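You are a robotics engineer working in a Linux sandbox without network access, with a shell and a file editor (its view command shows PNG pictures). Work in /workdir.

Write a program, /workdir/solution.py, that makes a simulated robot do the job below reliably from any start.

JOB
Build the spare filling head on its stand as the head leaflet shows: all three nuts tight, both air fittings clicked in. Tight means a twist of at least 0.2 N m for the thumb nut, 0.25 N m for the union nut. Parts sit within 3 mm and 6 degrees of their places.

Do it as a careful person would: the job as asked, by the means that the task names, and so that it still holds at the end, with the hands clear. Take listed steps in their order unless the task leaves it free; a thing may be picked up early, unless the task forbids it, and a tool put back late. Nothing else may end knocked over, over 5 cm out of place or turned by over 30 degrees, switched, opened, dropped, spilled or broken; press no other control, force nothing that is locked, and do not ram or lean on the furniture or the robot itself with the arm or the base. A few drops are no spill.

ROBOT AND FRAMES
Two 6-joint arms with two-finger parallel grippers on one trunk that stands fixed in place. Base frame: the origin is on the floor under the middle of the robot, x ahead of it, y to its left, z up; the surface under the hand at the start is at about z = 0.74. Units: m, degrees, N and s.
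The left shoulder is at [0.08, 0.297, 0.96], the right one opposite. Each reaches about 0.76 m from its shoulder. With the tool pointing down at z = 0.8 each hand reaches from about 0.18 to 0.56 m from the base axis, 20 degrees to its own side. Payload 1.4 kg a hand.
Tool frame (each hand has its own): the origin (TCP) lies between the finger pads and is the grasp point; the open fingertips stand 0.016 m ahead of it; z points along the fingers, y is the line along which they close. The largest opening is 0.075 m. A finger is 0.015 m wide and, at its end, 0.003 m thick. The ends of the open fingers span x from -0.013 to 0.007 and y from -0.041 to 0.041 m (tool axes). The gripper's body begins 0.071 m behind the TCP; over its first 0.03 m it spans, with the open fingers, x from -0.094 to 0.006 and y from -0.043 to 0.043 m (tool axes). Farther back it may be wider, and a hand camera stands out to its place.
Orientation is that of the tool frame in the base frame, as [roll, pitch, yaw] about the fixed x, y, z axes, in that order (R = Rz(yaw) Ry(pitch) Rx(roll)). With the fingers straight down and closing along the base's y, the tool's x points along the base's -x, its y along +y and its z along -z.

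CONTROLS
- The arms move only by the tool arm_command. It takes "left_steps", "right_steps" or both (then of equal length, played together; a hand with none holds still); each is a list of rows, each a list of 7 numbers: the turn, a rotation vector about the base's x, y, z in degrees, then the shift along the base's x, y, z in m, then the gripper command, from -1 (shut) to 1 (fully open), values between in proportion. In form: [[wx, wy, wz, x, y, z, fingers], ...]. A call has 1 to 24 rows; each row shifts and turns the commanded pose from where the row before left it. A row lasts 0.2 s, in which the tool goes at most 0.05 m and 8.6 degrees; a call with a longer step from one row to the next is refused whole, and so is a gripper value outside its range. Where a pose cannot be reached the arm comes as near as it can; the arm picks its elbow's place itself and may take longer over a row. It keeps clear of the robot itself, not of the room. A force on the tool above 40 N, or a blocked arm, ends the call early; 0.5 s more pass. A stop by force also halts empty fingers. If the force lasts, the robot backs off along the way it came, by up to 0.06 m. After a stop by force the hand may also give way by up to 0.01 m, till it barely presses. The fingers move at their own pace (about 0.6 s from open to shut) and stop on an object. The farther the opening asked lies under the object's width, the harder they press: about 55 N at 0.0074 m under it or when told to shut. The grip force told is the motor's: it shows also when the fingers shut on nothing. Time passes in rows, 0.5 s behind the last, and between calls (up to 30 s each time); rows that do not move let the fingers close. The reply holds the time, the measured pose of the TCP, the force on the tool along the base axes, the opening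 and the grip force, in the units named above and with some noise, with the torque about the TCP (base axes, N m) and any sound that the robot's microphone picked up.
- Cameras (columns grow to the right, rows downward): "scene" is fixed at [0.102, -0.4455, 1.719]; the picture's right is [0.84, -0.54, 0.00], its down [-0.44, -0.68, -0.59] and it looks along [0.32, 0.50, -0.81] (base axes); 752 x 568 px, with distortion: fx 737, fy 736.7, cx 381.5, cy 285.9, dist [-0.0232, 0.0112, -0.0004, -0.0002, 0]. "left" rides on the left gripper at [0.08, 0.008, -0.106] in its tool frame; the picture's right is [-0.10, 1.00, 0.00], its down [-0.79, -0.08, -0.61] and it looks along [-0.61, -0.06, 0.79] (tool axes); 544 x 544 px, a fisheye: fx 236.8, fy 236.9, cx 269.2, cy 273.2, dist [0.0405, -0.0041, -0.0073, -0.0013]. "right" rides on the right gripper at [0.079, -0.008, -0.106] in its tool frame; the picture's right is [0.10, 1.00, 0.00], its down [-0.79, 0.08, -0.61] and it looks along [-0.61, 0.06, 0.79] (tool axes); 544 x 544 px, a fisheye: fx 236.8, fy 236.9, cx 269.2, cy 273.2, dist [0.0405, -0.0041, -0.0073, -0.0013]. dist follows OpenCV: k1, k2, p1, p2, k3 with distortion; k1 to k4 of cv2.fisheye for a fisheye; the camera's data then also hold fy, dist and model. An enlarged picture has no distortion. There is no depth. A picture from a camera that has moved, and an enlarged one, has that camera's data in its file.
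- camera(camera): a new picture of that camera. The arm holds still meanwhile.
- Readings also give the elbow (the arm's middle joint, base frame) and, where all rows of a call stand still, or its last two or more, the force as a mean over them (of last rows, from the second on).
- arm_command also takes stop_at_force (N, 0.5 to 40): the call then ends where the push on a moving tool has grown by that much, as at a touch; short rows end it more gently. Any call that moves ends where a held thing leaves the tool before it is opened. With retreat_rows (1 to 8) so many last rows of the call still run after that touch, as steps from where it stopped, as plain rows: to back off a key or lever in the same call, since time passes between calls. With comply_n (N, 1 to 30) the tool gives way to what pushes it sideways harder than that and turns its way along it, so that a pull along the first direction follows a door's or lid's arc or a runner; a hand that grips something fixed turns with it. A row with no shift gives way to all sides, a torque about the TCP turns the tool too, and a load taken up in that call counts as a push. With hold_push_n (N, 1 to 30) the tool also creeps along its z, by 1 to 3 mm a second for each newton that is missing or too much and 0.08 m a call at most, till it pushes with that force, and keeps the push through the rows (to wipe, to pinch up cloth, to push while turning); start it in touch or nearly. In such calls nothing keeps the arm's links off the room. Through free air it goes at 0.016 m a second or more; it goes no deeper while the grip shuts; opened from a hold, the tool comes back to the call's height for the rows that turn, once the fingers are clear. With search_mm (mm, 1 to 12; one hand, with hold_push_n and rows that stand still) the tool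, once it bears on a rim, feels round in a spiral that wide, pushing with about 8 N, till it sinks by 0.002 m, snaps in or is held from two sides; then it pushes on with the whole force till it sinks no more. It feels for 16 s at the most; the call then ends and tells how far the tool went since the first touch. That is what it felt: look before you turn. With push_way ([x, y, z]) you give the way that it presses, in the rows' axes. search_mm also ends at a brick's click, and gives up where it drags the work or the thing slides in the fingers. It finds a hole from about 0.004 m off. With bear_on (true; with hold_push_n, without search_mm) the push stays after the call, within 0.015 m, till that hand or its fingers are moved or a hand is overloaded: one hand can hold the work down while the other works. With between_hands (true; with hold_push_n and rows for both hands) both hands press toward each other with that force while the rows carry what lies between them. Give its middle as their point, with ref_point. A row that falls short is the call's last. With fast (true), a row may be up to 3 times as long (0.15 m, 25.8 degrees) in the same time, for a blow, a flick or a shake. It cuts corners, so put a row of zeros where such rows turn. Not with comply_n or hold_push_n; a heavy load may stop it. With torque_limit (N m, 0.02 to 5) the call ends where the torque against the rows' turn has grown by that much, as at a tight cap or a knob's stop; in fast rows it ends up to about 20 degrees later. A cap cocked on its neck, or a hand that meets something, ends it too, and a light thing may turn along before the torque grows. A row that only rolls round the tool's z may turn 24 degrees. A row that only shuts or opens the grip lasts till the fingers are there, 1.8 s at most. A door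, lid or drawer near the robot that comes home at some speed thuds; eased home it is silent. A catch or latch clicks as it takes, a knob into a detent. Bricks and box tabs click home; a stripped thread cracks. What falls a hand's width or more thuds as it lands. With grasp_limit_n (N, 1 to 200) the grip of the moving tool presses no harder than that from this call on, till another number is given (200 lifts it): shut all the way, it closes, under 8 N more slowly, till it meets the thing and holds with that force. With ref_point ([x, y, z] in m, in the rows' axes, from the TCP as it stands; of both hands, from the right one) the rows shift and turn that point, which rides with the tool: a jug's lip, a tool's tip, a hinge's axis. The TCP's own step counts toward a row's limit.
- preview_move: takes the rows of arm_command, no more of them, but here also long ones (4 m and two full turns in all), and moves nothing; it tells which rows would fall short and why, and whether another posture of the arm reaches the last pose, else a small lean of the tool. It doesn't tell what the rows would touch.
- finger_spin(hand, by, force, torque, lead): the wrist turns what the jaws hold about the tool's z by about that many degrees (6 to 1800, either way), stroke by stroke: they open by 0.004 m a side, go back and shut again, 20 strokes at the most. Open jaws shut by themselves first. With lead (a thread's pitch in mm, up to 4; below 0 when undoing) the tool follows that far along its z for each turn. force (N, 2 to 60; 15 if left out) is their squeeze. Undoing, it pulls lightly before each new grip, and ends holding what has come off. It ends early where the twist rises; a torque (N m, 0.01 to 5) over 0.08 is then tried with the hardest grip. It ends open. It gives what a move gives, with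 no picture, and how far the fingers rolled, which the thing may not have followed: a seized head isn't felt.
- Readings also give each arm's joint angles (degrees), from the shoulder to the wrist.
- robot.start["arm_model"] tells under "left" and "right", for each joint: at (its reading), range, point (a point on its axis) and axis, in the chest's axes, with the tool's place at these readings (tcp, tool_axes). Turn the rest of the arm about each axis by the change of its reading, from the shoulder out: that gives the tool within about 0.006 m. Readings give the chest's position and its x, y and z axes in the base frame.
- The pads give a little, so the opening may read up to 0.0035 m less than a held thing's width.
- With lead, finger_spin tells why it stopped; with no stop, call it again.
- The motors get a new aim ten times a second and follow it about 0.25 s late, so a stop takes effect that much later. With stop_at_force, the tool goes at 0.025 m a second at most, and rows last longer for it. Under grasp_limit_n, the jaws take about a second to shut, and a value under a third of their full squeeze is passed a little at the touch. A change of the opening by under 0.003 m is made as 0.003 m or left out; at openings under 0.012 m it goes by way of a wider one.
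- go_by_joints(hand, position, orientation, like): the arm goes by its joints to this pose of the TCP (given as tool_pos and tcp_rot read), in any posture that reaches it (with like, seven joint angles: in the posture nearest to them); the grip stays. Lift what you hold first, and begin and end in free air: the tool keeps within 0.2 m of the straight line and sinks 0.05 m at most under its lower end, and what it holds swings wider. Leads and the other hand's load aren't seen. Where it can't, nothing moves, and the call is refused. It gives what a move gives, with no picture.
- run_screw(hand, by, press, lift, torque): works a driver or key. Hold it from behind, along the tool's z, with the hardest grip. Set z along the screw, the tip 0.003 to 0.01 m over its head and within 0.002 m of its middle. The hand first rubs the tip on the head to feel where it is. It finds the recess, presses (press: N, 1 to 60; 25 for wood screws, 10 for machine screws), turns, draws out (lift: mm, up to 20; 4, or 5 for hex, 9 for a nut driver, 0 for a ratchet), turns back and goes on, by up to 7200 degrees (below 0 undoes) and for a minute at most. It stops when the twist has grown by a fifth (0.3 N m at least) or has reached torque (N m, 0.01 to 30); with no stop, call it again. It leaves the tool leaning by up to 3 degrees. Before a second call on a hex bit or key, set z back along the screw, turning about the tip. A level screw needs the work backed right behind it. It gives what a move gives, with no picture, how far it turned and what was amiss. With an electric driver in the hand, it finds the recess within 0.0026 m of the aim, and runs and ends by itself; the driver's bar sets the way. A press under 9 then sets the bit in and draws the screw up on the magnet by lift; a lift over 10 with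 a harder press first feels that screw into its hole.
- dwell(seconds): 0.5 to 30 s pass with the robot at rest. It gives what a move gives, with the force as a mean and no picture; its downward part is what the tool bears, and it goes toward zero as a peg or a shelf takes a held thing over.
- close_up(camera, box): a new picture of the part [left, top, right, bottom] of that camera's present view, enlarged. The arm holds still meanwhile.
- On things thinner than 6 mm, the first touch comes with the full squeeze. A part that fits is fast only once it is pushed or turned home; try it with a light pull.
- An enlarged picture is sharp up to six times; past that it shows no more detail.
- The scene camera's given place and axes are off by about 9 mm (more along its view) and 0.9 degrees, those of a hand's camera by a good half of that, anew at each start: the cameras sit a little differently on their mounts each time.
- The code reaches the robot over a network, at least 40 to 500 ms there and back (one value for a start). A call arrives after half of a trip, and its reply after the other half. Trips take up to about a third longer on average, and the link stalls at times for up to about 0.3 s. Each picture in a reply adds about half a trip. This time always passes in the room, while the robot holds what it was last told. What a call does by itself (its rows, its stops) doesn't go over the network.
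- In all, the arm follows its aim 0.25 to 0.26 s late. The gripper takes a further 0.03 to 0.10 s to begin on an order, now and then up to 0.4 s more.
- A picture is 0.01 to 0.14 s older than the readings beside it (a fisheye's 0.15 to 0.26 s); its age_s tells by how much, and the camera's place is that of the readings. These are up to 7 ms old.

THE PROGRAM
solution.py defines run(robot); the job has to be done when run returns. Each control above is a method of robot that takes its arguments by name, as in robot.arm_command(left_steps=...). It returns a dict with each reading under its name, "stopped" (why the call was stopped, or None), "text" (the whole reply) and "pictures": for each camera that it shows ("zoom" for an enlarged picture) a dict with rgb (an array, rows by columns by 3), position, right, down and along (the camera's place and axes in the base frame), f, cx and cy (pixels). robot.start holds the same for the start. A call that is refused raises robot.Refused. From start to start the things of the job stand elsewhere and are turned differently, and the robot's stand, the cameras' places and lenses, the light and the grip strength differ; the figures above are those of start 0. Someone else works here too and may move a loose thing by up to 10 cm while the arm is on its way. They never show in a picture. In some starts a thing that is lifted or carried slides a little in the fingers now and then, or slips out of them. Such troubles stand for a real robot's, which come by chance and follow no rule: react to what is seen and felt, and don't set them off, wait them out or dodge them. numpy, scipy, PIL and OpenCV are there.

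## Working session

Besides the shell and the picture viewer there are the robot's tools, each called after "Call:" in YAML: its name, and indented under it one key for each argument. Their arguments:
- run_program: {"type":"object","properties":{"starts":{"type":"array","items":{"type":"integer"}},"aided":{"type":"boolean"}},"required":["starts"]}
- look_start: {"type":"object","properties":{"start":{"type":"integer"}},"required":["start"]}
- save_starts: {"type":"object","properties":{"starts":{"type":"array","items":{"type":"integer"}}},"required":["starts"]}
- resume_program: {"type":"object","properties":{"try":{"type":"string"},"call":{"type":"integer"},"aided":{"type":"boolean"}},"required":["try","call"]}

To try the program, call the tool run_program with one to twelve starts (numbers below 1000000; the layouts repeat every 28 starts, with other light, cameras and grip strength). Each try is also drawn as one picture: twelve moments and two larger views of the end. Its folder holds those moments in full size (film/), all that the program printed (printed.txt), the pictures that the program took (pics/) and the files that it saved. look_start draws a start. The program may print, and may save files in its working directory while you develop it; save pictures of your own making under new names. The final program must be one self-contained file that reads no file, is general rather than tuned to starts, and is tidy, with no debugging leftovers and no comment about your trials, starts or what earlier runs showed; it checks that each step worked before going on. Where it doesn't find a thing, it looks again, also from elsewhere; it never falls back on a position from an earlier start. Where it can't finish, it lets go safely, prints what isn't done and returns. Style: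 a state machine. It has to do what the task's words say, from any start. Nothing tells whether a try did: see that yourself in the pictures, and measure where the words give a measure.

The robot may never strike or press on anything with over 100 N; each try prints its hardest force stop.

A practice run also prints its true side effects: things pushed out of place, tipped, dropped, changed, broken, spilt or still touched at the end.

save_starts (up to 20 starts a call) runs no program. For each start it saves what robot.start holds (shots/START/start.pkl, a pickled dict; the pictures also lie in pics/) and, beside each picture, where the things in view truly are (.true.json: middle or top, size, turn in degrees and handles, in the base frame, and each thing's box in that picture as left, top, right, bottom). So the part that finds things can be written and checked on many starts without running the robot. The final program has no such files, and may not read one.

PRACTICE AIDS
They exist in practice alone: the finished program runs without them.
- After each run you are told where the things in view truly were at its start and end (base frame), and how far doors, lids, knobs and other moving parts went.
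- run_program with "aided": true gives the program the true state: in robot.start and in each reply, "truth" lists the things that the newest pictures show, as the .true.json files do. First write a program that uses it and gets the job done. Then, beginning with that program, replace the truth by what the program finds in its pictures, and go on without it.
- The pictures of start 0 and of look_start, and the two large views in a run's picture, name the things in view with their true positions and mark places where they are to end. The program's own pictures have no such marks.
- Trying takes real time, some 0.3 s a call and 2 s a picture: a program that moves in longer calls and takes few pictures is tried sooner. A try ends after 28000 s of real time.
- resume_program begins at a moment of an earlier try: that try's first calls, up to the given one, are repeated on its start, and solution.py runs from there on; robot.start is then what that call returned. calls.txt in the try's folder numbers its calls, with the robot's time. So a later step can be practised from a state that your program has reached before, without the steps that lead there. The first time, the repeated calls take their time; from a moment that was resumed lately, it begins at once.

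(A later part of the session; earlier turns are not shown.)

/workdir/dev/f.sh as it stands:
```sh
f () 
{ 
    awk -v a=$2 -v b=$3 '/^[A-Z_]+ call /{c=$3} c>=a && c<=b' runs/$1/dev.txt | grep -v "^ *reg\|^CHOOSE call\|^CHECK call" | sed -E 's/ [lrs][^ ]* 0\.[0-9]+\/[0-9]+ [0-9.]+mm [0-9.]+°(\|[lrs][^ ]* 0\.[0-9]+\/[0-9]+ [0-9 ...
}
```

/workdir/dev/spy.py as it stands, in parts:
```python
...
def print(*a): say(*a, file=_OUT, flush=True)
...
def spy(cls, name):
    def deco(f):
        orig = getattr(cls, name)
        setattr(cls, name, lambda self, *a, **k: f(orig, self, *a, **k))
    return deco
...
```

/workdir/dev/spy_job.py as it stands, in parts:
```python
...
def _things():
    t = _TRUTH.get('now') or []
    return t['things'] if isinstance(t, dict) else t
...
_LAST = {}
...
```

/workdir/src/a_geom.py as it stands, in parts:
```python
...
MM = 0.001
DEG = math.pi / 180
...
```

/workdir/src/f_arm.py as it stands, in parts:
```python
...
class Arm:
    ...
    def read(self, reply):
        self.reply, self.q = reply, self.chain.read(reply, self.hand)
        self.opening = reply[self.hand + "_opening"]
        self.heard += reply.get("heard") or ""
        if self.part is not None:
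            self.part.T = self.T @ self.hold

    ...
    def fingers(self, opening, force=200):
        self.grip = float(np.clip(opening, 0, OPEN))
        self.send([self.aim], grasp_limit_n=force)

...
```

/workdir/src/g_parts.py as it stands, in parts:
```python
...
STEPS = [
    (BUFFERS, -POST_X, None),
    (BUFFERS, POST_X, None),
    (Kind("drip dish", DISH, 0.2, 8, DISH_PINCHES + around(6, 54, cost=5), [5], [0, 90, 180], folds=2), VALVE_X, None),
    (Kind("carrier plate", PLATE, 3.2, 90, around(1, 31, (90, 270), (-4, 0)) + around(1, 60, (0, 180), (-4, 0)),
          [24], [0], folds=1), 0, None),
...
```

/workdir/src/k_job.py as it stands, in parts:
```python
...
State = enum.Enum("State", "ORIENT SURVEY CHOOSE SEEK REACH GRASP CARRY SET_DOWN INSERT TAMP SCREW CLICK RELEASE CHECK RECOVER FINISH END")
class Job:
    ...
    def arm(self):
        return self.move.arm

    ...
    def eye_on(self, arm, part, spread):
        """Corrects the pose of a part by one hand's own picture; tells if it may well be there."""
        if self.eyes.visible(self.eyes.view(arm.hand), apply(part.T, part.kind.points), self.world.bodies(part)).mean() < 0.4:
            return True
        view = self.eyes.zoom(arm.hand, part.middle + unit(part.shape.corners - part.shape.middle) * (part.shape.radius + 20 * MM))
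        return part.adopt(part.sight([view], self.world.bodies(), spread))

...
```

```bash
cd /workdir && for r in runs/0{2,3}*; do [ -f $r/dev.txt ] || continue; awk -v R=$r '/^REACH/{g=0} /gasket/&&/plan|CHOOSE|move/{g=1} {if(0)print}' $r/dev.txt; done; . dev/f.sh; f 038_start40 822 850 230; cat dev/spy.py | head -90
```

```text
RELEASE call 825 t 1644.4 cpu 160
   fingers [0.02] 20.8 0.0
REACH call 831 t 1649.3 cpu 162 valve gasket left final cost 1.0 tilt 20
  eye_on #55 True sup 0.61 0.93/436 [ 1.17 -2.46  0.93] [-0.61  0.31 -0.1 ] true-est [-0.7  1.8 -1.4] tilt 0 yaw -97 foot 8
GRASP call 837 t 1663.8 cpu 163
   settle left True [-0.92  1.03 -1.38] -> [ 0.58 -0.18  1.22] [-0.18  0.39 -0.13] 4.9s
  eye_on #56 True sup 0.63 0.89/392 [ 0.4  -0.56  0.29] [-0.16  0.14 -0.  ] true-est [-1.1  2.4 -1.7] tilt 0 yaw -97 foot 8
   settle left True [ 1.   -0.72  1.58] -> [0.42 0.22 0.6 ] [ 0.09  0.68 -0.03] 3.1s
   fingers [  0 200] 3.0 50.8
CARRY call 848 t 1681.3 cpu 163
INSERT call 849 t 1686.1 cpu 164
  measure #57 sup 0.57 0.84/727 moved [ 0.6  -0.51  1.27] [ 0.07 -0.3   0.01] off [ 3.89 -2.12 24.11] [-0.08 -0.54  0.  ] true-est [ 1.1 -0.7  0.4] tilt 0 yaw -42 foot 149
   settle left True [-0.61  0.34 -2.16] -> [-0.36 -0.35 -1.01] [-0.27  0.13  0.  ] 3.7s
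  measure #58 sup 0.57 0.82/709 moved [-1.35  0.44  0.17] [-0.13  0.37  0.01] off [-0.59  1.46 18.12] [ 0.14  0.24 -0.  ] true-est [ 0.6 -0.3  0.4] tilt 1 yaw -41 foot 142
   settle left True [ 1.03 -0.73 -1.19] -> [-0.22 -0.32 -1.63] [ 0.06  0.24 -0.04] 8.7s
  measure #59 sup 0.56 0.81/729 moved [-0.04 -0.2  -0.36] [0.01 0.2  0.01] off [ 0.61  0.86 18.19] [-0.05 -0.04 -0.  ] true-est [ 1.4 -0.7  0.3] tilt 0 yaw -41 foot 142
   press [1] [0.] F [-2.4, 0.6, 1.8] off [ 0.06 -0.51  9.83] [-0.96  0.53  0.  ] true-est [ 0.9 -0.4  1.7] tilt 1 yaw -41 foot 134


# ---- dev instrumentation ----
import pickle, time, os, traceback
np.set_printoptions(precision=2, suppress=True, linewidth=220)
cv2.setNumThreads(1)
LOG = open('log.pkl', 'wb')
def dump(*item):
    pickle.dump(item, LOG); LOG.flush()
_OUT = open('dev.txt', 'w'); say = print
def print(*a): say(*a, file=_OUT, flush=True)
def slim(reply): return {k: v for k, v in reply.items() if k not in ('truth', 'pictures')}
def spy(cls, name):
    def deco(f):
        orig = getattr(cls, name)
        setattr(cls, name, lambda self, *a, **k: f(orig, self, *a, **k))
    return deco
@spy(Arm, 'send')
def _(orig, self, aims, **k):
    import sys
    q0, aim0 = self.q, self.aim
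    try: return orig(self, aims, **k)
    finally: dump('send', sys._getframe(2).f_code.co_name, self.hand, q0, aim0, np.array(aims), self.q, slim(self.reply), self.part and self.part.kind.name, k)
@spy(Arm, 'glide')
def _(orig, self, postures, *a, **k):
    q0 = self.q; d = self.drag.copy()
    orig(self, postures, *a, **k); dump('glide', self.hand, q0, np.array(postures), self.q, d, a, k, self.part and self.part.kind.name)
@spy(Arm, 'nudge')
def _(orig, self, step):
    q0 = self.q; d = self.kick.copy()
    orig(self, step); dump('nudge', self.hand, q0, step, self.q, d, self.part and self.part.kind.name)
@spy(Arm, 'settle')
def _(orig, self, goal, point, *a, **k):
    t0 = self.reply['t']; e0 = apply(goal, point) - apply(self.T, point)
    ok = orig(self, goal, point, *a, **k)
    print('   settle', self.hand, ok, e0 / MM, '->', (apply(goal, point) - apply(self.T, point)) / MM, gap(self.T, goal)[1] / DEG, '%.1fs' % (self.reply['t'] - t0)); return ok
def pack(v): return dict(png=cv2.imencode('.png', v.rgb)[1], lens=vars(v.lens), told=v.told, T=v.T, camera=v.camera)
```

```bash
cd /workdir && cat > dev/gask.py <<'E'
import sys,glob,re
for d in sorted(glob.glob('runs/0[23]*/dev.txt')):
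    L=open(d).read().split('\n'); g=False
    for i,l in enumerate(L):
        if l.startswith('REACH call'): g='gasket' in l; head=l
        if g and l.startswith('RELEASE call'):
            pr=[x for x in L[max(0,i-8):i] if x.strip().startswith('press')]
            out=next((x for x in L[i+1:i+12] if x.startswith('CHECK:') or x.startswith('REACH')),'')
            print(d.split('/')[1], head.split('gasket')[1][:6],head.split('tilt')[-1], len(pr), re.sub(r'F \[.*?\]','',pr[-1].strip()) if pr else '', '=>', 'OK' if out.startswith('REACH') else out[25:])
E
python dev/gask.py | cut -c1-200; cat dev/spy_job.py | head -60
```

```text
022_start0  left   30 1 press [1.5] []  off [ 252.4  -160.2  -123.66] [0.55 0.3  0.  ] true-est [0.6 5.5 9.2] tilt 6 yaw -79 foot 6 => OK
022_start0  right  35 3 press [5] [0.6]  off [1.72 0.71 1.8 ] [-0.17 -0.44 -0.  ] true-est [-1.7 -1.4  2.7] tilt 0 yaw -61 foot 128 => OK
027_start0  left   30 1 press [1] [0.]  off [-0.04 -0.16 10.75] [-0.97 -0.18 -0.  ] true-est [ 0.8 -0.6  0.7] tilt 1 yaw -10 foot 135 => OK
028_start10  right  30 1 press [1] [0.]  off [ 0.22 -0.26 10.28] [-0.68 -0.31  0.  ] true-est [ 0.3 -1.   0.2] tilt 1 yaw -70 foot 134 => OK
028_start12  left   20 1 press [1] [0.]  off [-0.1  -0.38 10.18] [-1.27  0.31  0.  ] true-est [ 1.3 -0.4  0.3] tilt 1 yaw -39 foot 134 => OK
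028_start15  right  30 1 press [1] [0.]  off [ 0.3  -0.45  9.9 ] [-0.9  -1.27  0.  ] true-est [ 0.1 -0.   0.6] tilt 1 yaw -61 foot 134 => OK
028_start18  left   30 1 press [1] [0.]  off [-0.09  0.67 11.4 ] [-0.96  0.28  0.  ] true-est [0.6 0.3 0.1] tilt 1 yaw -28 foot 135 => s 6.6 mm and 14 degrees off
028_start18  left   30 1 press [1] [0.]  off [-0.83 -0.28  9.95] [-0.87  0.51 -0.  ] true-est [0.3 0.3 0.6] tilt 1 yaw -44 foot 134 => OK
028_start19  left   35 1 press [1] [0.]  off [-0.25 -0.4  10.7 ] [-0.03  0.26  0.  ] true-est [ 0.8 -0.4  0.8] tilt 1 yaw -39 foot 136 => OK
028_start3  left   20 1 press [1] [0.]  off [ 0.16 -0.22 10.88] [-1.17 -0.22  0.  ] true-est [0.5 0.2 0.6] tilt 2 yaw -14 foot 135 => OK
028_start5  left   20 1 press [1] [0.]  off [-0.44 -0.49  9.82] [-0.   -0.05  0.  ] true-est [ 1.3 -0.   0.7] tilt 1 yaw -39 foot 134 => OK
029_start1  left   30 1 press [1] [0.]  off [-0.41 -0.32 11.15] [-0.81 -0.21  0.  ] true-est [ 0.2 -0.4  0.3] tilt 1 yaw -42 foot 135 => s 3.6 mm and 8 degrees off
029_start1  left   20 0  => OK
029_start10  right  30 1 press [1] [0.]  off [ 0.66 -0.11 10.66] [-0.55 -1.04  0.  ] true-est [ 0.4 -1.   0.8] tilt 1 yaw -58 foot 135 => s 4.6 mm and 11 degrees off
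029_start11  left   20 1 press [1] [0.]  off [-0.47 -0.26 10.23] [-1.57  0.09 -0.  ] true-est [ 1.2 -1.2  1.3] tilt 2 yaw -13 foot 134 => OK
029_start15  right  30 1 press [1] [0.]  off [-0.01 -0.4  10.19] [-0.98 -0.03  0.  ] true-est [ 0.7 -0.5  1.3] tilt 1 yaw -74 foot 135 => OK
029_start16  left   35 1 press [1] [0.]  off [-0.1  -0.3   9.59] [-1.04  0.18 -0.  ] true-est [ 0.9 -0.7  0.9] tilt 1 yaw -53 foot 133 => OK
029_start2  right  30 1 press [1] [0.]  off [ 0.42 -0.12 10.38] [-0.59 -0.34  0.  ] true-est [ 1.  -1.4  0.1] tilt 1 yaw -94 foot 134 => s 6.2 mm and 16 degrees off
029_start2  left   45 0  => s 6.1 mm and 15 degrees off
029_start2  right  45 1 press [1] [0.]  off [-0.53 -1.06  8.32] [-0.29 -0.62 -0.  ] true-est [ 1.  -0.5  0.2] tilt 1 yaw -68 foot 132 => OK
029_start4  left   20 1 press [1] [0.]  off [ 0.45 -1.16 10.42] [-1.13 -0.03 -0.  ] true-est [ 0.6 -0.5  1.1] tilt 1 yaw -25 foot 134 => s 3.3 mm and 9 degrees off
029_start7  left   30 1 press [1] [0.]  off [-0.29  0.12  9.7 ] [-0.84  0.27  0.  ] true-est [ 0.4 -0.4  0.8] tilt 1 yaw -39 foot 134 => OK
032_start28  left   30 1 press [1] [0.]  off [-0.63  0.27  9.92] [-0.89 -0.75 -0.  ] true-est [1.3 0.1 0.6] tilt 1 yaw -38 foot 135 => s 5.1 mm and 13 degrees off
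032_start34  right  20 1 press [1] [0.]  off [-0.36 -1.    9.17] [-0.55 -0.88 -0.  ] true-est [ 0.9 -0.8  1.3] tilt 2 yaw -68 foot 134 => OK
032_start36  left   20 1 press [1] [0.]  off [0.33 0.03 9.25] [-0.29  0.61 -0.  ] true-est [-0.1 -2.1  1.3] tilt 2 yaw -45 foot 134 => OK
032_start37  right  30 1 press [1] [0.]  off [ 0.02 -0.28 11.18] [-0.78 -1.23  0.  ] true-est [ 0.5 -0.2  0.3] tilt 1 yaw -64 foot 135 => OK
032_start38  right  30 1 press [1] [0.]  off [ 0.08 -0.46 10.22] [-0.92 -0.39  0.  ] true-est [ 0.8 -0.   0.3] tilt 1 yaw -79 foot 135 => OK
032_start41  left   20 1 press [1] [0.]  off [ 0.33 -0.24 10.45] [-0.47  0.97 -0.  ] true-est [ 0.3 -0.5  1.1] tilt 2 yaw -47 foot 135 => OK
032_start42  right  20 1 press [1] [0.]  off [ 0.11 -1.05  9.97] [-0.81 -0.15 -0.  ] true-est [ 0.6 -0.   0.5] tilt 1 yaw -67 foot 135 => s 4.6 mm and 10 degrees off
032_start45  right  10 1 press [1] [0.]  off [-0.37 -0.12  9.31] [-0.66 -0.79  0.  ] true-est [ 1.  -0.7  1.2] tilt 2 yaw -102 foot 133 => OK
038_start29  left   20 1 press [1] [0.]  off [ 0.45 -0.67 10.16] [-1.67  0.76  0.  ] true-est [-0.2  0.3  1.3] tilt 2 yaw -48 foot 134 => s 6.6 mm and 19 degrees off
038_start31  left   20 1 press [1] [0.]  off [ 0.12 -0.35 10.29] [-0.33 -0.07 -0.  ] true-est [-0.4 -0.3  0.2] tilt 1 yaw -30 foot 134 => s 4.9 mm and 10 degrees off
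038_start33  left   30 1 press [1] [0.]  off [-0.18 -0.07 10.94] [-0.65 -0.11 -0.  ] true-est [ 0.2 -0.   1.6] tilt 1 yaw -36 foot 136 => s not seen in its place
038_start36  left   30 1 press [1] [0.]  off [ 1.06 -0.83  9.34] [-1.08 -0.37  0.  ] true-est [ 0.2 -0.8  2.2] tilt 1 yaw -40 foot 135 => s not seen in its place
038_start40  left   20 1 press [1] [0.]  off [ 0.06 -0.51  9.83] [-0.96  0.53  0.  ] true-est [ 0.9 -0.4  1.7] tilt 1 yaw -41 foot 134 => s 5.6 mm and 15 degrees off
038_start40  left   10 1 press [1] [0.]  off [ 0.13 -0.11 11.16] [-1.55 -0.27 -0.  ] true-est [ 1.9 -0.8  1.3] tilt 2 yaw -122 foot 135 => s 5.8 mm and 14 degrees off
038_start44  left   35 1 press [1] [0.]  off [0.16 0.09 9.41] [ 0.08  0.35 -0.  ] true-est [ 0.  -0.5  1.1] tilt 1 yaw -49 foot 134 => s 5.8 mm and 13 degrees off
038_start46  left   30 1 press [1] [0.]  off [-0.64  0.63 10.62] [-0.49  0.82 -0.  ] true-est [ 0.9 -1.2  0.9] tilt 1 yaw -53 foot 135 => s 4.8 mm and 11 degrees off
038_start47  left   40 1 press [1] [0.]  off [ 0.61 -1.01  9.71] [-0.87 -0.21 -0.  ] true-est [0.6 0.3 0.8] tilt 1 yaw -27 foot 134 => s 3.7 mm and 8 degrees off
038_start47  left   35 0  => OK


def _overlay(view, bodies, others, size=400):
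    s = size / view.rgb.shape[0]; im = cv2.resize((255 * (view.rgb / 255) ** 0.8).astype(np.uint8), None, fx=s, fy=s, interpolation=cv2.INTER_AREA)
    for b, c in bodies:
        e = view.edges(b, others, 7)
        if len(e):
            p = np.rint((view.draw(b.T, e)[1] + 0.5) * s - 0.5).astype(int); im[p[:, 1].clip(0, im.shape[0] - 1), p[:, 0].clip(0, im.shape[1] - 1)] = c
    return im
_N = [0]; _CALLS = [0]; _TRUTH = {}
os.makedirs('ov', exist_ok=True)
def _save(job, views, part, tag):
    _N[0] += 1
    if views: cv2.imwrite('ov/%03d.jpg' % _N[0], np.hstack([_overlay(v, [(b, (255, 0, 255)) for b in job.world.fixed(part)] + [(part, (0, 255, 0))] * (part.T is not None), job.world.bodies()) for v in views])[..., ::-1], [cv2.IMWRITE_JPEG_QUALITY, 93, cv2.IMWRITE_JPEG_SAMPLING_FACTOR, cv2.IMWRITE_JPEG_SAMPLING_FACTOR_444])
    dump('views', [pack(v) for v in views], {h: (a.q, a.opening, a.frames()) for h, a in job.arms.items()}, tag, _N[0], job.world.parts.index(part), [(p.T, p.seated) for p in job.world.parts], job.world.leaflet.T)
    return '#%d' % _N[0]
class _Robot:
    def __init__(s, r): s._r = r; s.start = r.start; s.Refused = r.Refused
    def __getattr__(s, n):
        if n.startswith('_'): raise AttributeError(n)
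        def f(**k):
            _CALLS[0] += 1; r = getattr(s._r, n)(**k)
            if r.get('truth'): _TRUTH['now'] = r['truth']
            odd = {a: b for a, b in r.items() if not a.startswith(('left_', 'right_', 'chest', 'left joints', 'right joints')) and a not in ('t', 'text', 'pictures', 'truth') and not a.startswith(('stopped in', 'stops so')) and b}
            if odd: print('   !!', _CALLS[0], odd)
            if 't' in r: _TRUTH['t'] = r['t']
            return r
        return f
def _things():
    t = _TRUTH.get('now') or []
    return t['things'] if isinstance(t, dict) else t
def _true(job, part):
    if 'W' not in _TRUTH or part.T is None: return ''
    c = [(apply(_TRUTH['W'], t['centre']) - part.middle, t) for t in _things() if t['name'] == part.kind.name]
    if not c: return ''
    d, t = min(c, key=lambda x: norm(x[0])); return 'true-est %s tilt %s yaw %.0f foot %.0f' % ((d / MM).round(1), t['tilt'], t['yaw'], t['foot_top_z'][0] * 1000 - 740)
_LAST = {}
@spy(Match, 'fit')
def _(orig, self, *a):
    _LAST['match'] = orig(self, *a); return _LAST['match']
@spy(Part, 'adopt')
def _(orig, self, seen):
    _LAST['seen'] = seen; return orig(self, seen)
def _sup(m): return 'sup %.2f %.2f/%d' % (m.support, m.credit, m.count)
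@spy(Eyes, 'register')
def _(orig, self, views, *a):
    ok = orig(self, views, *a); m = _LAST['match']
    _LAST.setdefault('reg', []).append('%s%s %.2f/%d %.1fmm %.1f°' % (views[0].camera[0], '' if ok else '(NO)', m.support, m.count, norm(m.twist[:3]) / MM, norm(m.twist[3:]) / DEG)); return ok
@spy(Job, 'measure')
def _(orig, self, part, *a, **k):
    _LAST['reg'] = []
    try: return orig(self, part, *a, **k)
    finally:
        m = _LAST['seen']; d, w = gap(part.kind.nearest(part.seat, part.T), part.T)
        print('  measure', _save(self, m.views, part, 'measure'), '|'.join(_LAST['reg']), _sup(m), 'moved', m.twist[:3] / MM, m.twist[3:] / DEG, 'off', d / MM, w / DEG, _true(self, part))
@spy(Job, 'eye_on')
def _(orig, self, arm, part, *a):
    _LAST['seen'] = None; ok = orig(self, arm, part, *a); m = _LAST['seen']
    if m is None: print('  eye_on blind'); return ok
    print('  eye_on', _save(self, m.views, part, 'eye'), ok, _sup(m), m.twist[:3] / MM, m.twist[3:] / DEG, _true(self, part)); return ok
```

```bash
cd /workdir && cat dev/exp2.py dev/mk.sh; sed -n 60,140p dev/spy_job.py; ls runs/038_start40/ck | tr '\n' ' '; cat src/c_robot.py
```

```text
@spy(Job, 'check')
def _(orig, self):
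    p = self.part
    try: return orig(self)
    finally:
        m = _LAST.get('seen')
        if m is not None and p.T is not None:
            d, w = gap(p.kind.nearest(p.seat, p.T), p.T)
            print('  checked', _save(self, m.views, p, 'check'), p.kind.name, _sup(m), 'off', d / MM, w / DEG, _true(self, p))
        elif m is not None: print('  checked', _save(self, m.views, p, 'check'), p.kind.name, _sup(m), 'NOT SEEN')
Job.MOST_TROUBLES = 14
#!/bin/bash
# usage: mk.sh [extra files]; RES=runs/NNN_startS/ck/N.pkl
cd /workdir; cat src/*.py dev/spy.py dev/spy_job.py "$@" > solution.py; echo "RESUME='/workdir/$RES'" >> solution.py; python -c "compile(open('solution.py').read(),'s','exec')"
python dev/lint.py
    print('  eye_on', _save(self, m.views, part, 'eye'), ok, _sup(m), m.twist[:3] / MM, m.twist[3:] / DEG, _true(self, part)); return ok
@spy(Arm, 'press')
def _(orig, self, postures, point, *a, **k):
    orig(self, postures, point, *a, **k); p = self.part
    print('   press', np.array(a[:1]), np.array(a[1:2]) / DEG, 'F', self.reply[self.hand + '_wrist_force'], *(('off', (p.T[:3, 3] - p.seat[:3, 3]) / MM, gap(p.kind.nearest(p.seat, p.T), p.T)[1] / DEG, _true(None, p)) if p else (apply(self.T, point) / MM,)))
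@spy(Arm, 'fingers')
def _(orig, self, *a):
    orig(self, *a); print('   fingers', np.array(a), '%.1f' % (self.opening / MM), self.reply[self.hand + '_grasp_force'])
@spy(Arm, 'stroke')
def _(orig, self, postures, *a, **k):
    r = np.nan
    try: r = orig(self, postures, *a, **k); return r
    finally: print('   stroke %s %.2f' % (self.hand[0], r), '%d/%d' % (abs(postures - self.q).sum(1).argmin(), len(postures) - 1), 'M', self.reply[self.hand + '_moment'][2], _true(_LAST['job'], _LAST['job'].part).split(']')[-1])
class _Pickler(pickle.Pickler):
    def persistent_id(self, o):
        if isinstance(o, _Robot): return 'robot'
        if isinstance(o, Kind): return 'k%d' % [s[0] for s in STEPS].index(o)
        if isinstance(o, Shape): return 's' + next(n for n, v in globals().items() if v is o)
        if isinstance(o, View): return 'none'
def _wrap_state(name):
    @spy(Job, name)
    def _(orig, self):
        m = self.move
        print(name.upper(), 'call', _CALLS[0], 't', _TRUTH.get('t'), 'cpu %.0f' % time.process_time(), *((m.part.kind.name, m.arm.hand, 'final' if m.final else 'stage %s' % (m.goal[:3, 3] / MM).round(), 'cost %.1f' % m.cost + 'T' * int(m.tight), 'tilt %.0f' % (math.acos(np.clip(-m.place[2, 2], -1, 1)) / DEG)) if name == 'reach' else ()))
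        os.makedirs('ck', exist_ok=True)
        with open('ck/%d.pkl' % _CALLS[0], 'wb') as f: _Pickler(f).dump((name, _flat(self), _TRUTH))
        return orig(self)
def _flat(job):
    P = job.world.parts; m = job.move
    return dict(job={k: v for k, v in vars(job).items() if isinstance(v, (int, float, bool, np.ndarray))},
                cal={k: v for k, v in vars(job.calibration).items() if k != 'chains'},
                arms={h: ({k: v for k, v in vars(a).items() if k not in ('robot', 'calibration', 'chain', 'part', 'reply', 'mate')}, a.part and P.index(a.part)) for h, a in job.arms.items()},
                eyes=(job.eyes.mounts, job.eyes.scene), leaflet=job.world.leaflet.T,
                parts=[{k: v for k, v in vars(p).items() if k not in ('kind', 'shape', 'host', 'drawn')} for p in P],
                move=m and {**vars(m), 'part': P.index(m.part), 'arm': m.arm.hand})
def _restore(robot, path):
    name, d, tr = pickle.load(open(path, 'rb')); _TRUTH.update(tr); now = robot.start
    robot.start = pickle.load(open(os.path.dirname(os.path.dirname(path)) + '/start.pkl', 'rb')); job = Job(robot); P = job.world.parts
    vars(job).update(d['job']); vars(job.calibration).update(d['cal']); job.eyes.mounts, job.eyes.scene = d['eyes']; job.world.leaflet.T = d['leaflet']
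    if '/024_' in path:
        c = job.calibration; h, q, seen, wh = c.sightings[-1]; c.state[4:] = np.concatenate([(np.r_[c.offsets[h], c.sag[h]] - c.USUAL[:2].ravel()).tolist() + (c.state[4:].reshape(2, 18)[i, 12:] * c.PRIOR[16:22]).tolist() for i, h in enumerate(HANDS)]) / (c.PRIOR[4:] + 1e-12)
    for p, v in zip(P, d['parts']): vars(p).update(v)
    for h, (v, i) in d['arms'].items(): vars(job.arms[h]).update(v); job.arms[h].part = None if i is None else P[i]; job.arms[h].commanded = v.get('commanded', job.arms[h].chain.tool(v['aim']))
    if d['move']: job.move = Move(**{**d['move'], 'part': P[d['move']['part']], 'arm': job.arms[d['move']['arm']]})
    for a in job.arms.values(): a.reply = now if 't' in now else a.reply
    _CALLS[0] = int(os.path.basename(path)[:-4]); return job, State['CHOOSE' if name == 'reach' else name.upper()]
def run(robot):
    robot = _Robot(robot)
    for st in State:
        if hasattr(Job, st.name.lower()): _wrap_state(st.name.lower())
    if robot.start.get('t') == 0:
        job, state = Job(robot), State.ORIENT
        _TRUTH['now'] = robot.start.get('truth')
        g = [t for t in _things() if 'gasket' in t['name']]
        if g: _TRUTH['W'] = inv(hinge(2, -90 * DEG, [*(np.round((np.array(g[0]['centre'][:2]) + [.145, .27]) / .05) * .05 + [.015, .02]), .74]))
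    else:
        job, state = _restore(robot, RESUME)
    pickle.dump(robot.start, open('start.pkl', 'wb'))
    _LAST['job'] = job
    try: job.run(state)
    except Exception: print(traceback.format_exc()); say(traceback.format_exc()[-200:])
    say('done', sum(p.done for p in job.world.parts), 'troubles', job.troubles, 'cpu %.0f' % time.process_time(), 'MB', __import__('resource').getrusage(0).ru_maxrss // 1024)
@spy(Finder, 'accept')
def _(orig, self, part, T):
    sc = self.template(part.kind).scores(self.charts, T[None])[0]; orig(self, part, T)
    _LAST.setdefault('acc', []).append('%s %d %s%s' % (part.kind.name.split()[-1], sc * 100, (part.middle / MM).round().astype(int).tolist(), '' if T[2, 2] > .995 else T[:3, 2].round(2).tolist()))
@spy(Finder, 'search')
def _(orig, self, *a):
    _LAST['acc'] = []; orig(self, *a); print('  reg', '|'.join(_LAST['reg'][-9:])); print('  found', len(self.charts), ' | '.join(_LAST['acc']), 'MISSING', [p.kind.name for p in self.world.parts if p.T is None])
@spy(Finder, 'chart')
def _(orig, self, views):
    orig(self, views)
    if len(views) > 1: dump('chart', [pack(v) for v in views], {h: (a.q, a.opening, a.frames()) for h, a in _LAST['job'].arms.items()}, _CALLS[0])
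0.pkl 1001.pkl 1004.pkl 1027.pkl 103.pkl 1030.pkl 1050.pkl 1053.pkl 1057.pkl 1082.pkl 1083.pkl 110.pkl 111.pkl 1112.pkl 1115.pkl 1118.pkl 1140.pkl 1143.pkl 1163.pkl 1166.pkl 124.pkl 127.pkl 130.pkl 134.pkl 141.pkl 145.pkl 167.pkl 170.pkl 173.pkl 177.pkl 189.pkl 192.pkl 194.pkl 197.pkl 204.pkl 211.pkl 213.pkl 240.pkl 243.pkl 246.pkl 250.pkl 263.pkl 266.pkl 289.pkl 292.pkl 295.pkl 301.pkl 307.pkl 308.pkl 327.pkl 330.pkl 333.pkl 439.pkl 442.pkl 445.pkl 448.pkl 45.pkl 502.pkl 506.pkl 513.pkl 514.pkl 528.pkl 531.pkl 533.pkl 655.pkl 657.pkl 661.pkl 665.pkl 666.pkl 721.pkl 724.pkl 727.pkl 731.pkl 737.pkl 738.pkl 740.pkl 743.pkl 750.pkl 757.pkl 759.pkl 771.pkl 774.pkl 777.pkl 781.pkl 787.pkl 788.pkl 825.pkl 828.pkl 831.pkl 837.pkl 848.pkl 849.pkl 871.pkl 878.pkl 881.pkl 903.pkl 906.pkl 927.pkl 930.pkl 946.pkl 949.pkl 955.pkl 965.pkl 969.pkl 973.pkl 976.pkl 99.pkl 

# --------------------------------------------------------------------------
# The robot's own shape (tool axes, mm)
# --------------------------------------------------------------------------

def finger_section(z):
    """At height z: the finger's far edge in x, and its thickness."""
    heights = [-72, -58, -44, -30, -11, 12, 16]
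    return np.interp(z, heights, [-95, -95, -63, -48, -30, -9.5, -5.5]), np.interp(z, heights, [30, 30, 21, 15.5, 7.6, 3.5, 3])


def finger_shape(side):
    def rim(z):
        far, thick = finger_section(z)
        return box((far - 1.2, 7.5), (-0.3 * side, (thick + 1) * side), (z + 1.2 * (z > 15),))
    return Shape(*[Hull(sum(map(rim, heights), []), DARK) for heights in ((16, -11), (-11, -44), (-44, -58, -72))])


def finger_balls():
    """Points on a finger, each with the distance that it should keep."""
    points = []
    for z in (16, 11, 5, -2, -11, -21, -32, -45, -58):
        far, thick = finger_section(z)
        for x in np.linspace(far, 6, 2 + int((6 - far) / (11 - z / 5))):
            points += [(x, y, z, 2.5 - z / 30) for y in np.linspace(0, thick, 2 + int(thick / 16))]
    return np.array(points) * MM


def balls(radius, a, b=None):
    """Rows of a centre and a radius that fill the way from a to b."""
    count = 1 if b is None else 2 + int(norm(np.subtract(a, b)) / radius)
    return np.hstack([np.linspace(a, a if b is None else b, count), np.full((count, 1), radius)]) * MM


FINGERS = {side: finger_shape(side) for side in (1, -1)}
FINGER_LINES = ([(6, 0.2, 15.7), (6, 2.2, 15.7)], [(5.5, 3.15, 14), (5.5, 7.55, -11), (5.5, 22.8, -48)],
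                [(5, 0.1, 16), (-4, 0.1, 16)], [(-9.2, 0.1, 12), (-18.2, 0.1, 1.4), (-47.5, 2.2, -30)])
FINGER_EDGES = {side: Shape(Wire(*[np.array(line) * (1, side, 1) for line in FINGER_LINES])) for side in (1, -1)}
FINGER_BALLS = finger_balls()
PAD = np.array([0, 0, 11.5]) * MM
PALM = Shape(Hull(box((-97, 8), (-47, 47), (-70, -98)), DARK), rod(32, -200, -98, DARK, (-44, 0)))
CAMERA = Shape(Hull(box((-16, 76), (-14, 14), (-116, -132)), DARK), Hull(box((70, 108), (-24, 24), (-102, -140)), DARK))
UPPER_ARM = Shape(Hull(box((-42, 42), (-48, 48), (-45, 305)), LIGHT))
FOREARM = Shape(Hull(box((-35, 35), (-42, 42), (-35, 35)) + box((20, 80), (-42, 42), (25, 95)), DARK),
                Hull(box((60, 282), (-42, 42), (25, 95)), LIGHT))
WRIST = Shape(Hull(box((0, 108), (-40, 40), (-36, 104)), DARK))
HAND_BALLS = np.vstack([balls(14, (x, -34, -84), (x, 34, -84)) for x in (-84, -64, -44, -24, -4)]
                       + [balls(31, (-44, 0, -110), (-44, 0, -185)), balls(18, (-82, 0, -105)),
                          balls(10, (0, 0, -125), (70, 0, -123)), balls(17, (89, -9, -121), (89, 9, -121))])
TRUNK = Shape(Hull(box((-60, 166), (-460, 460), (825, 890)), DARK), *[rod(48, 890, 1000, DARK, (65, y)) for y in (-298, 298)])
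LINK_BALLS = [balls(48, (0, 0, 200), (0, 0, 264)), balls(42, (40, 0, 55), (245, 0, 60)), balls(38, (74, 0, 0), (74, 0, 72))]


def arm_bodies(frames, opening, with_camera=True):
    """The bodies of an arm with these link frames, as they hide things in pictures."""
    T = frames[-1]
    fingers = [Body(shape, T @ pose(EY * side * opening / 2)) for side, shape in FINGERS.items()]
    links = [Body(shape, frame) for shape, frame in zip((UPPER_ARM, FOREARM, WRIST, PALM), frames)]
    return fingers + links + [Body(CAMERA, T)] * with_camera


def both_fingers(opening):
    one = FINGER_BALLS + [0, opening / 2, 0, 0]
    return np.vstack([one, one * [1, -1, 1, 1]])


def arm_balls(frames, opening, load=()):
    """Centres and radii of balls that hold an arm and its margins, for stacks of link frames."""
    hand = np.vstack([both_fingers(opening), HAND_BALLS + [0, 0, 0, 4 * MM], *load])
    groups = [link + [0, 0, 0, 10 * MM] for link in LINK_BALLS] + [hand]
    return (np.concatenate([apply_each(frame, group[:, :3]) for frame, group in zip(frames, groups)], 1),
            np.concatenate([group[:, 3] for group in groups]))
```

```bash
cd /workdir && grep -n "check #\|CHECK" runs/038_start40/dev.txt | sed -n 18,40p | cut -c1-260; grep -n -A3 "CHECK call 99[0-9]\|CHECK call 111" runs/038_start36/dev.txt | cut -c1-300;  grep -n -A3 "CHECK call 81[0-9]\|CHECK call 92" runs/038_start33/dev.txt | cut -c1-300
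```

```text
388:CHECK call 946 t 1839.0 cpu 176
389:CHECK: the valve gasket is 5.3 mm and 13 degrees off
404:CHECK call 973 t 1906.0 cpu 180
405:CHECK: the valve gasket is 5.9 mm and 13 degrees off
415:CHECK call 1001 t 1950.2 cpu 182
416:CHECK: the valve gasket is 5.6 mm and 12 degrees off
426:CHECK call 1027 t 1989.0 cpu 185
427:CHECK: the valve gasket is 5.9 mm and 13 degrees off
437:CHECK call 1050 t 2025.8 cpu 187
438:CHECK: the valve gasket is 4.8 mm and 11 degrees off
459:CHECK call 1115 t 2118.1 cpu 196
460:CHECK: the valve gasket is 5.8 mm and 14 degrees off
470:CHECK call 1140 t 2157.7 cpu 198
471:CHECK: the valve gasket is 4.6 mm and 14 degrees off
481:CHECK call 1163 t 2196.9 cpu 202
482:CHECK: the valve gasket is 5.6 mm and 13 degrees off
427:CHECK call 997 t 1652.1 cpu 169
428-CHECK: the valve gasket is not seen in its place
429-RECOVER call 999 t 1652.1 cpu 171
430-SURVEY call 1002 t 1666.6 cpu 171
--
438:CHECK call 1116 t 1797.4 cpu 211
439-CHECK: the valve gasket is 3.7 mm and 16 degrees off
440-CHOOSE call 1119 t 1797.4 cpu 214
441-CHOOSE: no way to take the valve gasket
366:CHECK call 815 t 1572.7 cpu 133
367-CHECK: the valve gasket is not seen in its place
368-RECOVER call 818 t 1572.7 cpu 136
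369-SURVEY call 821 t 1589.1 cpu 136
--
377:CHECK call 925 t 1739.5 cpu 171
378-CHECK: the valve gasket is 5.8 mm and 15 degrees off
379-CHOOSE call 928 t 1739.5 cpu 172
380-TAMP call 928 t 1739.5 cpu 173
```

```bash
cd /workdir && ls runs/038_start36/pics | awk -F_ '$1>=997 && $1<=1002 || $1>=1116 && $1<=1120' ; ls runs/038_start36/pics | tail -3; ls runs/038_start36/pics | wc -l; ls runs/038_start40/pics | tail -2; sed -n 415,445p runs/038_start36/dev.txt | cut -c1-220
```

```text
1118_scene.json
1118_scene.png
1119_zoom.json
1119_zoom.png
1120_zoom.json
1120_zoom.png
992_zoom.png
994_zoom.json
994_zoom.png
956
992_zoom.json
992_zoom.png
   settle left True [ 2.2  -1.06 -0.73] -> [-0.35 -0.13 -1.  ] [-0.34 -0.73 -0.06] 9.8s
  measure #72 l 0.48/1314 1.0mm 0.3°|r 0.56/1225 1.8mm 0.2° sup 0.53 0.71/441 moved [ 1.06 -0.4  -0.43] [ 0.11 -0.12 -0.  ] off [ 1.81  0.45 17.5 ] [0.45 0.61 0.  ] true-est [ 0.4 -2.  -0. ] tilt 1 yaw -40 foot 141
   settle left True [-1.4   0.26 -0.57] -> [-0.1   0.16 -0.  ] [-0.3  -0.59 -0.1 ] 3.9s
  measure #73 l 0.48/1317 1.9mm 0.3°|r 0.56/1211 1.5mm 0.2° sup 0.53 0.72/427 moved [ 1.05 -0.43  0.52] [ 0.15 -0.03 -0.  ] off [ 1.55  0.12 17.46] [ 0.46  0.56 -0.  ] true-est [ 0.6 -1.6  0. ] tilt 1 yaw -40 foot 141
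   settle left True [-1.15  0.59 -0.52] -> [-0.27 -0.16 -0.39] [-0.2   0.11  0.02] 7.7s
  measure #74 l 0.47/1354 1.7mm 0.3°|r 0.56/1228 1.7mm 0.2° sup 0.54 0.72/431 moved [-1.85  1.07  0.16] [-0.15 -0.05  0.06] off [-1.18  1.93 17.48] [ 0.04 -0.16  0.  ] true-est [ 0.4 -1.5  0. ] tilt 0 yaw -40 foot 141
   settle left True [ 1.57 -1.22 -0.55] -> [-0.13 -0.24 -0.82] [0.31 0.76 0.35] 3.0s
  measure #75 l 0.47/1331 0.8mm 0.3°|r 0.56/1227 1.5mm 0.2° sup 0.53 0.73/445 moved [ 0.48 -0.49 -0.54] [ 0.01  0.08 -0.03] off [ 1.    0.46 17.21] [-0.3  -0.68 -0.  ] true-est [ 0.2 -1.  -0.7] tilt 0 yaw -40 foot 141
   press [1] [0.] F [-3.5, 1.5, 1.6] off [ 1.06 -0.83  9.34] [-1.08 -0.37  0.  ] true-est [ 0.2 -0.8  2.2] tilt 1 yaw -40 foot 135
RELEASE call 986 t 1640.2 cpu 169
   settle left True [1.3 0.  1.5] -> [-0.28 -0.08  0.17] [-0.2  -0.08  0.02] 7.9s
   fingers [0.01] 14.5 0.0
CHECK call 997 t 1652.1 cpu 169
CHECK: the valve gasket is not seen in its place
RECOVER call 999 t 1652.1 cpu 171
SURVEY call 1002 t 1666.6 cpu 171
  reg s 0.59/6895 0.2mm 0.6°|l 0.41/2133 1.5mm 0.4°|l 0.57/2471 2.6mm 0.8°|l 0.51/2917 1.0mm 0.2°|l 0.48/3572 0.4mm 0.3°|r 0.50/3283 2.2mm 0.4°|r 0.54/2182 4.2mm 0.7°|r 0.45/1664 2.2mm 0.6°|r 0.51/1693 2.1mm 0.5°
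  found 9 gripper 62 [-14, -127, 40] | cylinder 80 [388, -139, 24] | eye 64 [-395, -166, 23] | nut 57 [197, 55, 17] | spring 66 [222, -45, 13] | fitting 64 [144, -141, 8][0.87, 0.49, -0.02] | fitting 52 [-177, -151, 7][-
  reg s 0.59/7057 0.3mm 0.1°|l 0.61/403 2.1mm 0.8°|l 0.53/2566 1.1mm 0.7°|l 0.47/3222 0.9mm 0.2°|l 0.45/2888 1.0mm 0.2°|r 0.37/2404 2.9mm 0.3°|r 0.55/2130 1.3mm 0.5°|r 0.55/1396 2.2mm 0.4°|r 0.66/621 6.6mm 0.3°
  found 18  MISSING ['valve gasket']
CHOOSE call 1114 t 1788.9 cpu 210
SEEK call 1114 t 1788.9 cpu 210
SEEK: the valve gasket is not on the bench
CHECK call 1116 t 1797.4 cpu 211
CHECK: the valve gasket is 3.7 mm and 16 degrees off
CHOOSE call 1119 t 1797.4 cpu 214
CHOOSE: no way to take the valve gasket
RECOVER call 1119 t 1797.4 cpu 234
SURVEY call 1119 t 1797.4 cpu 234
  reg s 0.60/6931 0.3mm 0.0°|l 0.55/1821 1.4mm 0.4°|l 0.52/3195 1.4mm 0.6°|l 0.45/3229 0.7mm 0.3°|l 0.48/3486 0.5mm 0.2°|r 0.57/3091 1.4mm 0.2°|r 0.53/2212 4.6mm 0.6°|r 0.55/1594 1.0mm 0.4°|r 0.52/1848 1.8mm 0.3°
  found 9 gripper 62 [-14, -127, 40] | cylinder 81 [389, -139, 24] | eye 65 [-394, -166, 23] | nut 59 [197, 55, 17] | spring 66 [221, -44, 13] | fitting 65 [144, -141, 8][0.87, 0.5, -0.02] | fitting 52 [-176, -151, 7][-0
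```

```bash
cd /workdir && ls runs/038_start36/pics | sort -n | grep png | awk -F_ '$1>=1000 && $1<=1200' | tr '\n' ' '; grep -n "" runs/038_start36/calls.txt | sed -n '995,1002p;1116,1121p' | cut -c1-160
```

```text
1003_zoom.png 1004_zoom.png 1009_zoom.png 1010_zoom.png 1020_zoom.png 1021_zoom.png 1025_zoom.png 1026_zoom.png 1033_zoom.png 1034_zoom.png 1037_zoom.png 1038_zoom.png 1052_zoom.png 1053_zoom.png 1060_scene.png 1061_zoom.png 1062_zoom.png 1063_zoom.png 1064_zoom.png 1065_zoom.png 1066_zoom.png 1068_left.png 1069_zoom.png 1070_zoom.png 1071_zoom.png 1072_zoom.png 1074_left.png 1075_zoom.png 1076_zoom.png 1077_zoom.png 1078_zoom.png 1080_left.png 1081_zoom.png 1082_zoom.png 1083_zoom.png 1084_zoom.png 1086_left.png 1087_zoom.png 1088_zoom.png 1089_zoom.png 1090_zoom.png 1093_right.png 1094_zoom.png 1095_zoom.png 1096_zoom.png 1097_zoom.png 1099_right.png 1100_zoom.png 1101_zoom.png 1102_zoom.png 1103_zoom.png 1105_right.png 1106_zoom.png 1107_zoom.png 1108_zoom.png 1110_right.png 1111_zoom.png 1112_zoom.png 1113_zoom.png 1114_zoom.png 1118_scene.png 1119_zoom.png 1120_zoom.png 1121_zoom.png 1122_zoom.png 1123_zoom.png 1124_zoom.png 1127_left.png 1128_zoom.png 1129_zoom.png 1130_zoom.png 1132_left.png 1133_zoom.png 1134_zoom.png 1135_zoom.png 1136_zoom.png 1138_left.png 1139_zoom.png 1140_zoom.png 1141_zoom.png 1142_zoom.png 1144_left.png 1145_zoom.png 1146_zoom.png 1147_zoom.png 1150_right.png 1151_zoom.png 1152_zoom.png 1153_zoom.png 1155_right.png 1156_zoom.png 1157_zoom.png 1158_zoom.png 1159_zoom.png 1161_right.png 1162_zoom.png 1163_zoom.png 1164_zoom.png 1166_right.png 1167_zoom.png 1168_zoom.png 1169_zoom.png 1172_zoom.png 1173_zoom.png 1174_zoom.png 1180_scene.png 1181_zoom.png 1182_zoom.png 1183_zoom.png 1184_zoom.png 1185_zoom.png 1186_zoom.png 1188_left.png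 1189_zoom.png 1190_zoom.png 1191_zoom.png 1193_left.png 1194_zoom.png 1195_zoom.png 1196_zoom.png 1197_zoom.png 1199_left.png 1200_zoom.png 995:995 1648.9 s arm_command
996:996 1649.9 s arm_command
997:997 1652.1 s arm_command
998:998 1652.1 s close_up
999:999 1652.5 s close_up
1000:1000 1658.2 s arm_command
1001:1001 1662.4 s arm_command
1002:1002 1666.6 s arm_command
1116:1116 1797.4 s arm_command
1117:1117 1797.5 s close_up
1118:1118 1798.0 s close_up
1119:1119 1798.3 s close_up
1120:1120 1824.0 s arm_command
1121:1121 1827.4 s arm_command
```

```bash
cd /workdir && python -c "
import cv2,numpy as np
d='runs/038_start36/pics/'
ims=[cv2.resize(cv2.imread(d+'%d_zoom.png'%n),(400,400)) for n in (1052,1053,1172,1173)]
cv2.imwrite('dev/o.png',np.hstack(ims))"
```

```text
(no output)
```

View /workdir/dev/o.png

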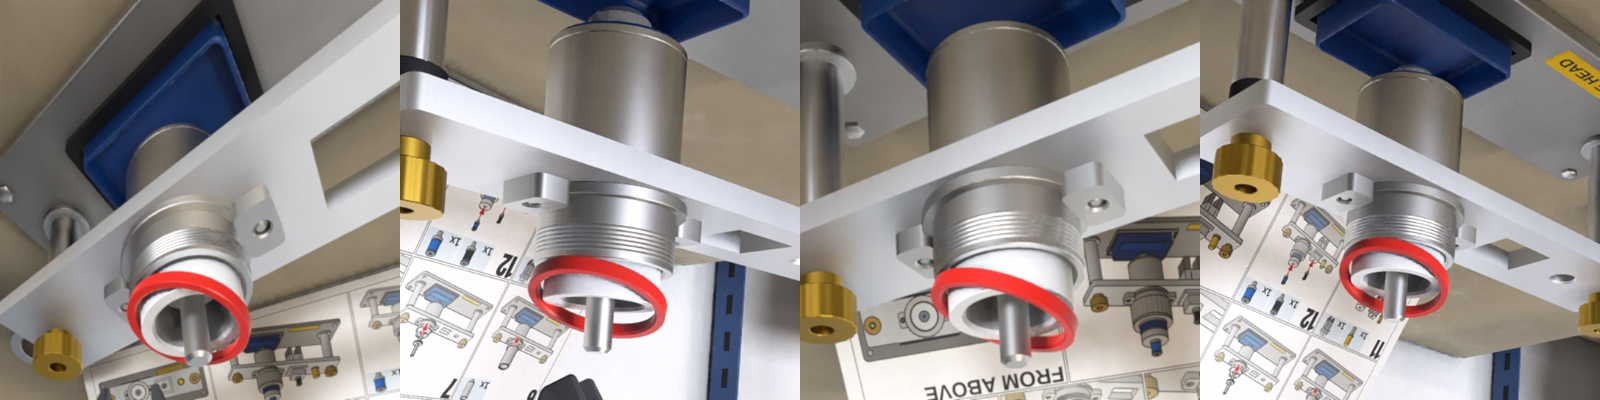

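```bash
cd /workdir && cat dev/exp2.py > dev/exp8.py && cat >> dev/exp8.py <<'E'
K = STEPS[9][0]
K.pinches = [(np.array([0, 0, 0.3]) * MM, 0, 48.8 * MM, 0)]; K.hoop = False; K.drop = 0; K.squeeze = 2
@spy(Job, 'tamp')
def _(orig, self): return State.CHOOSE
@spy(Job, 'carry')
def _(orig, self):
    if 'sq' not in _LAST:
        _LAST['sq'] = 1
        for f in (1, 2, 3, 5, 8, 3, 2):
            self.arm.fingers(0, f); self.arm.fingers(0, f)
            self.eye_on(self.arm, self.part, np.diag([2 * MM] * 3 + [2 * DEG] * 3))
            print([t for t in _things() if 'gasket' in t['name']])
    return orig(self)
@spy(Job, 'choose')
def _(orig, self):
    if self.world.parts[9].done or self.troubles > 5: return State.END
    return orig(self)
E
RES=runs/038_start40/ck/881.pkl dev/mk.sh dev/exp8.py
```

```text
(no output)
```

Call:
resume_program:
  try: "038_start40"
  call: 881
  aided: true

```text
start 40: the program ran to its end; ended at 2014 s after 169 calls; force stops 0; side effects: none; picture: runs/039_start40/film.png
truly, at the start (base frame, m): drip dish middle [0.463, -0.23, 0.749], turned -42.0 degrees; buffer middle [0.362, 0.074, 0.746], turned 56.0 degrees; buffer middle [0.252, 0.43, 0.746], turned 84.0 degrees; carrier plate middle [0.248, 0.159, 0.748], turned -92.0 degrees; valve body middle [0.512, -0.067, 0.779], turned 45.0 degrees; nozzle liner middle [0.326, 0.137, 0.764], turned -120.0 degrees; valve stem middle [0.393, 0.255, 0.789], turned 86.0 degrees; valve spring middle [0.605, -0.24, 0.753], turned -129.0 degrees; valve gasket middle [0.302, -0.17, 0.75], turned -97.0 degrees; air cylinder middle [0.552, 0.125, 0.764], turned -95.0 degrees; cap gripper middle [0.651, 0.446, 0.78], turned 59.0 degrees; photo eye middle [0.523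, 0.246, 0.763], turned 0.0 degrees; thumb nut middle [0.277, -0.019, 0.75], turned 110.0 degrees; thumb nut middle [0.371, -0.158, 0.75], turned 135.0 degrees; union nut middle [0.4, -0.042, 0.757], turned -98.0 degrees; blue air fitting middle [0.454, 0.093, 0.756], turned 11.0 degrees
truly, at the end (base frame, m): drip dish middle [0.465, 0.084, 0.757], turned 90.0 degrees; buffer middle [0.466, 0.234, 0.824], turned 96.0 degrees; carrier plate middle [0.465, 0.119, 0.838], turned -90.0 degrees; valve body middle [0.464, 0.085, 0.824], turned 90.0 degrees; nozzle liner middle [0.464, 0.085, 0.824], turned -38.0 degrees; valve stem middle [0.465, 0.085, 0.844], turned 65.0 degrees; valve spring middle [0.605, -0.24, 0.753], turned -129.0 degrees; valve gasket middle [0.47, 0.085, 0.874], turned -47.0 degrees; air cylinder middle [0.552, 0.125, 0.764], turned -95.0 degrees; cap gripper middle [0.651, 0.446, 0.78], turned 59.0 degrees; photo eye middle [0.523, 0.246, 0.763], turned 0.0 degrees; thumb nut middle [0.465, 0.235, 0.85], turned 169.0 degrees; thumb nut middle [0.465, 0.005, 0.85], turned 149.0 degrees; union nut middle [0.4, -0.042, 0.757], turned -98.0 degrees; blue air fitting middle [0.308, -0.073, 0.748], turned 60.0 degrees; black air fitting middle [0.323, 0.292, 0.747], turned 74.0 degrees
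done 9 troubles 7 cpu 61 MB 397
```

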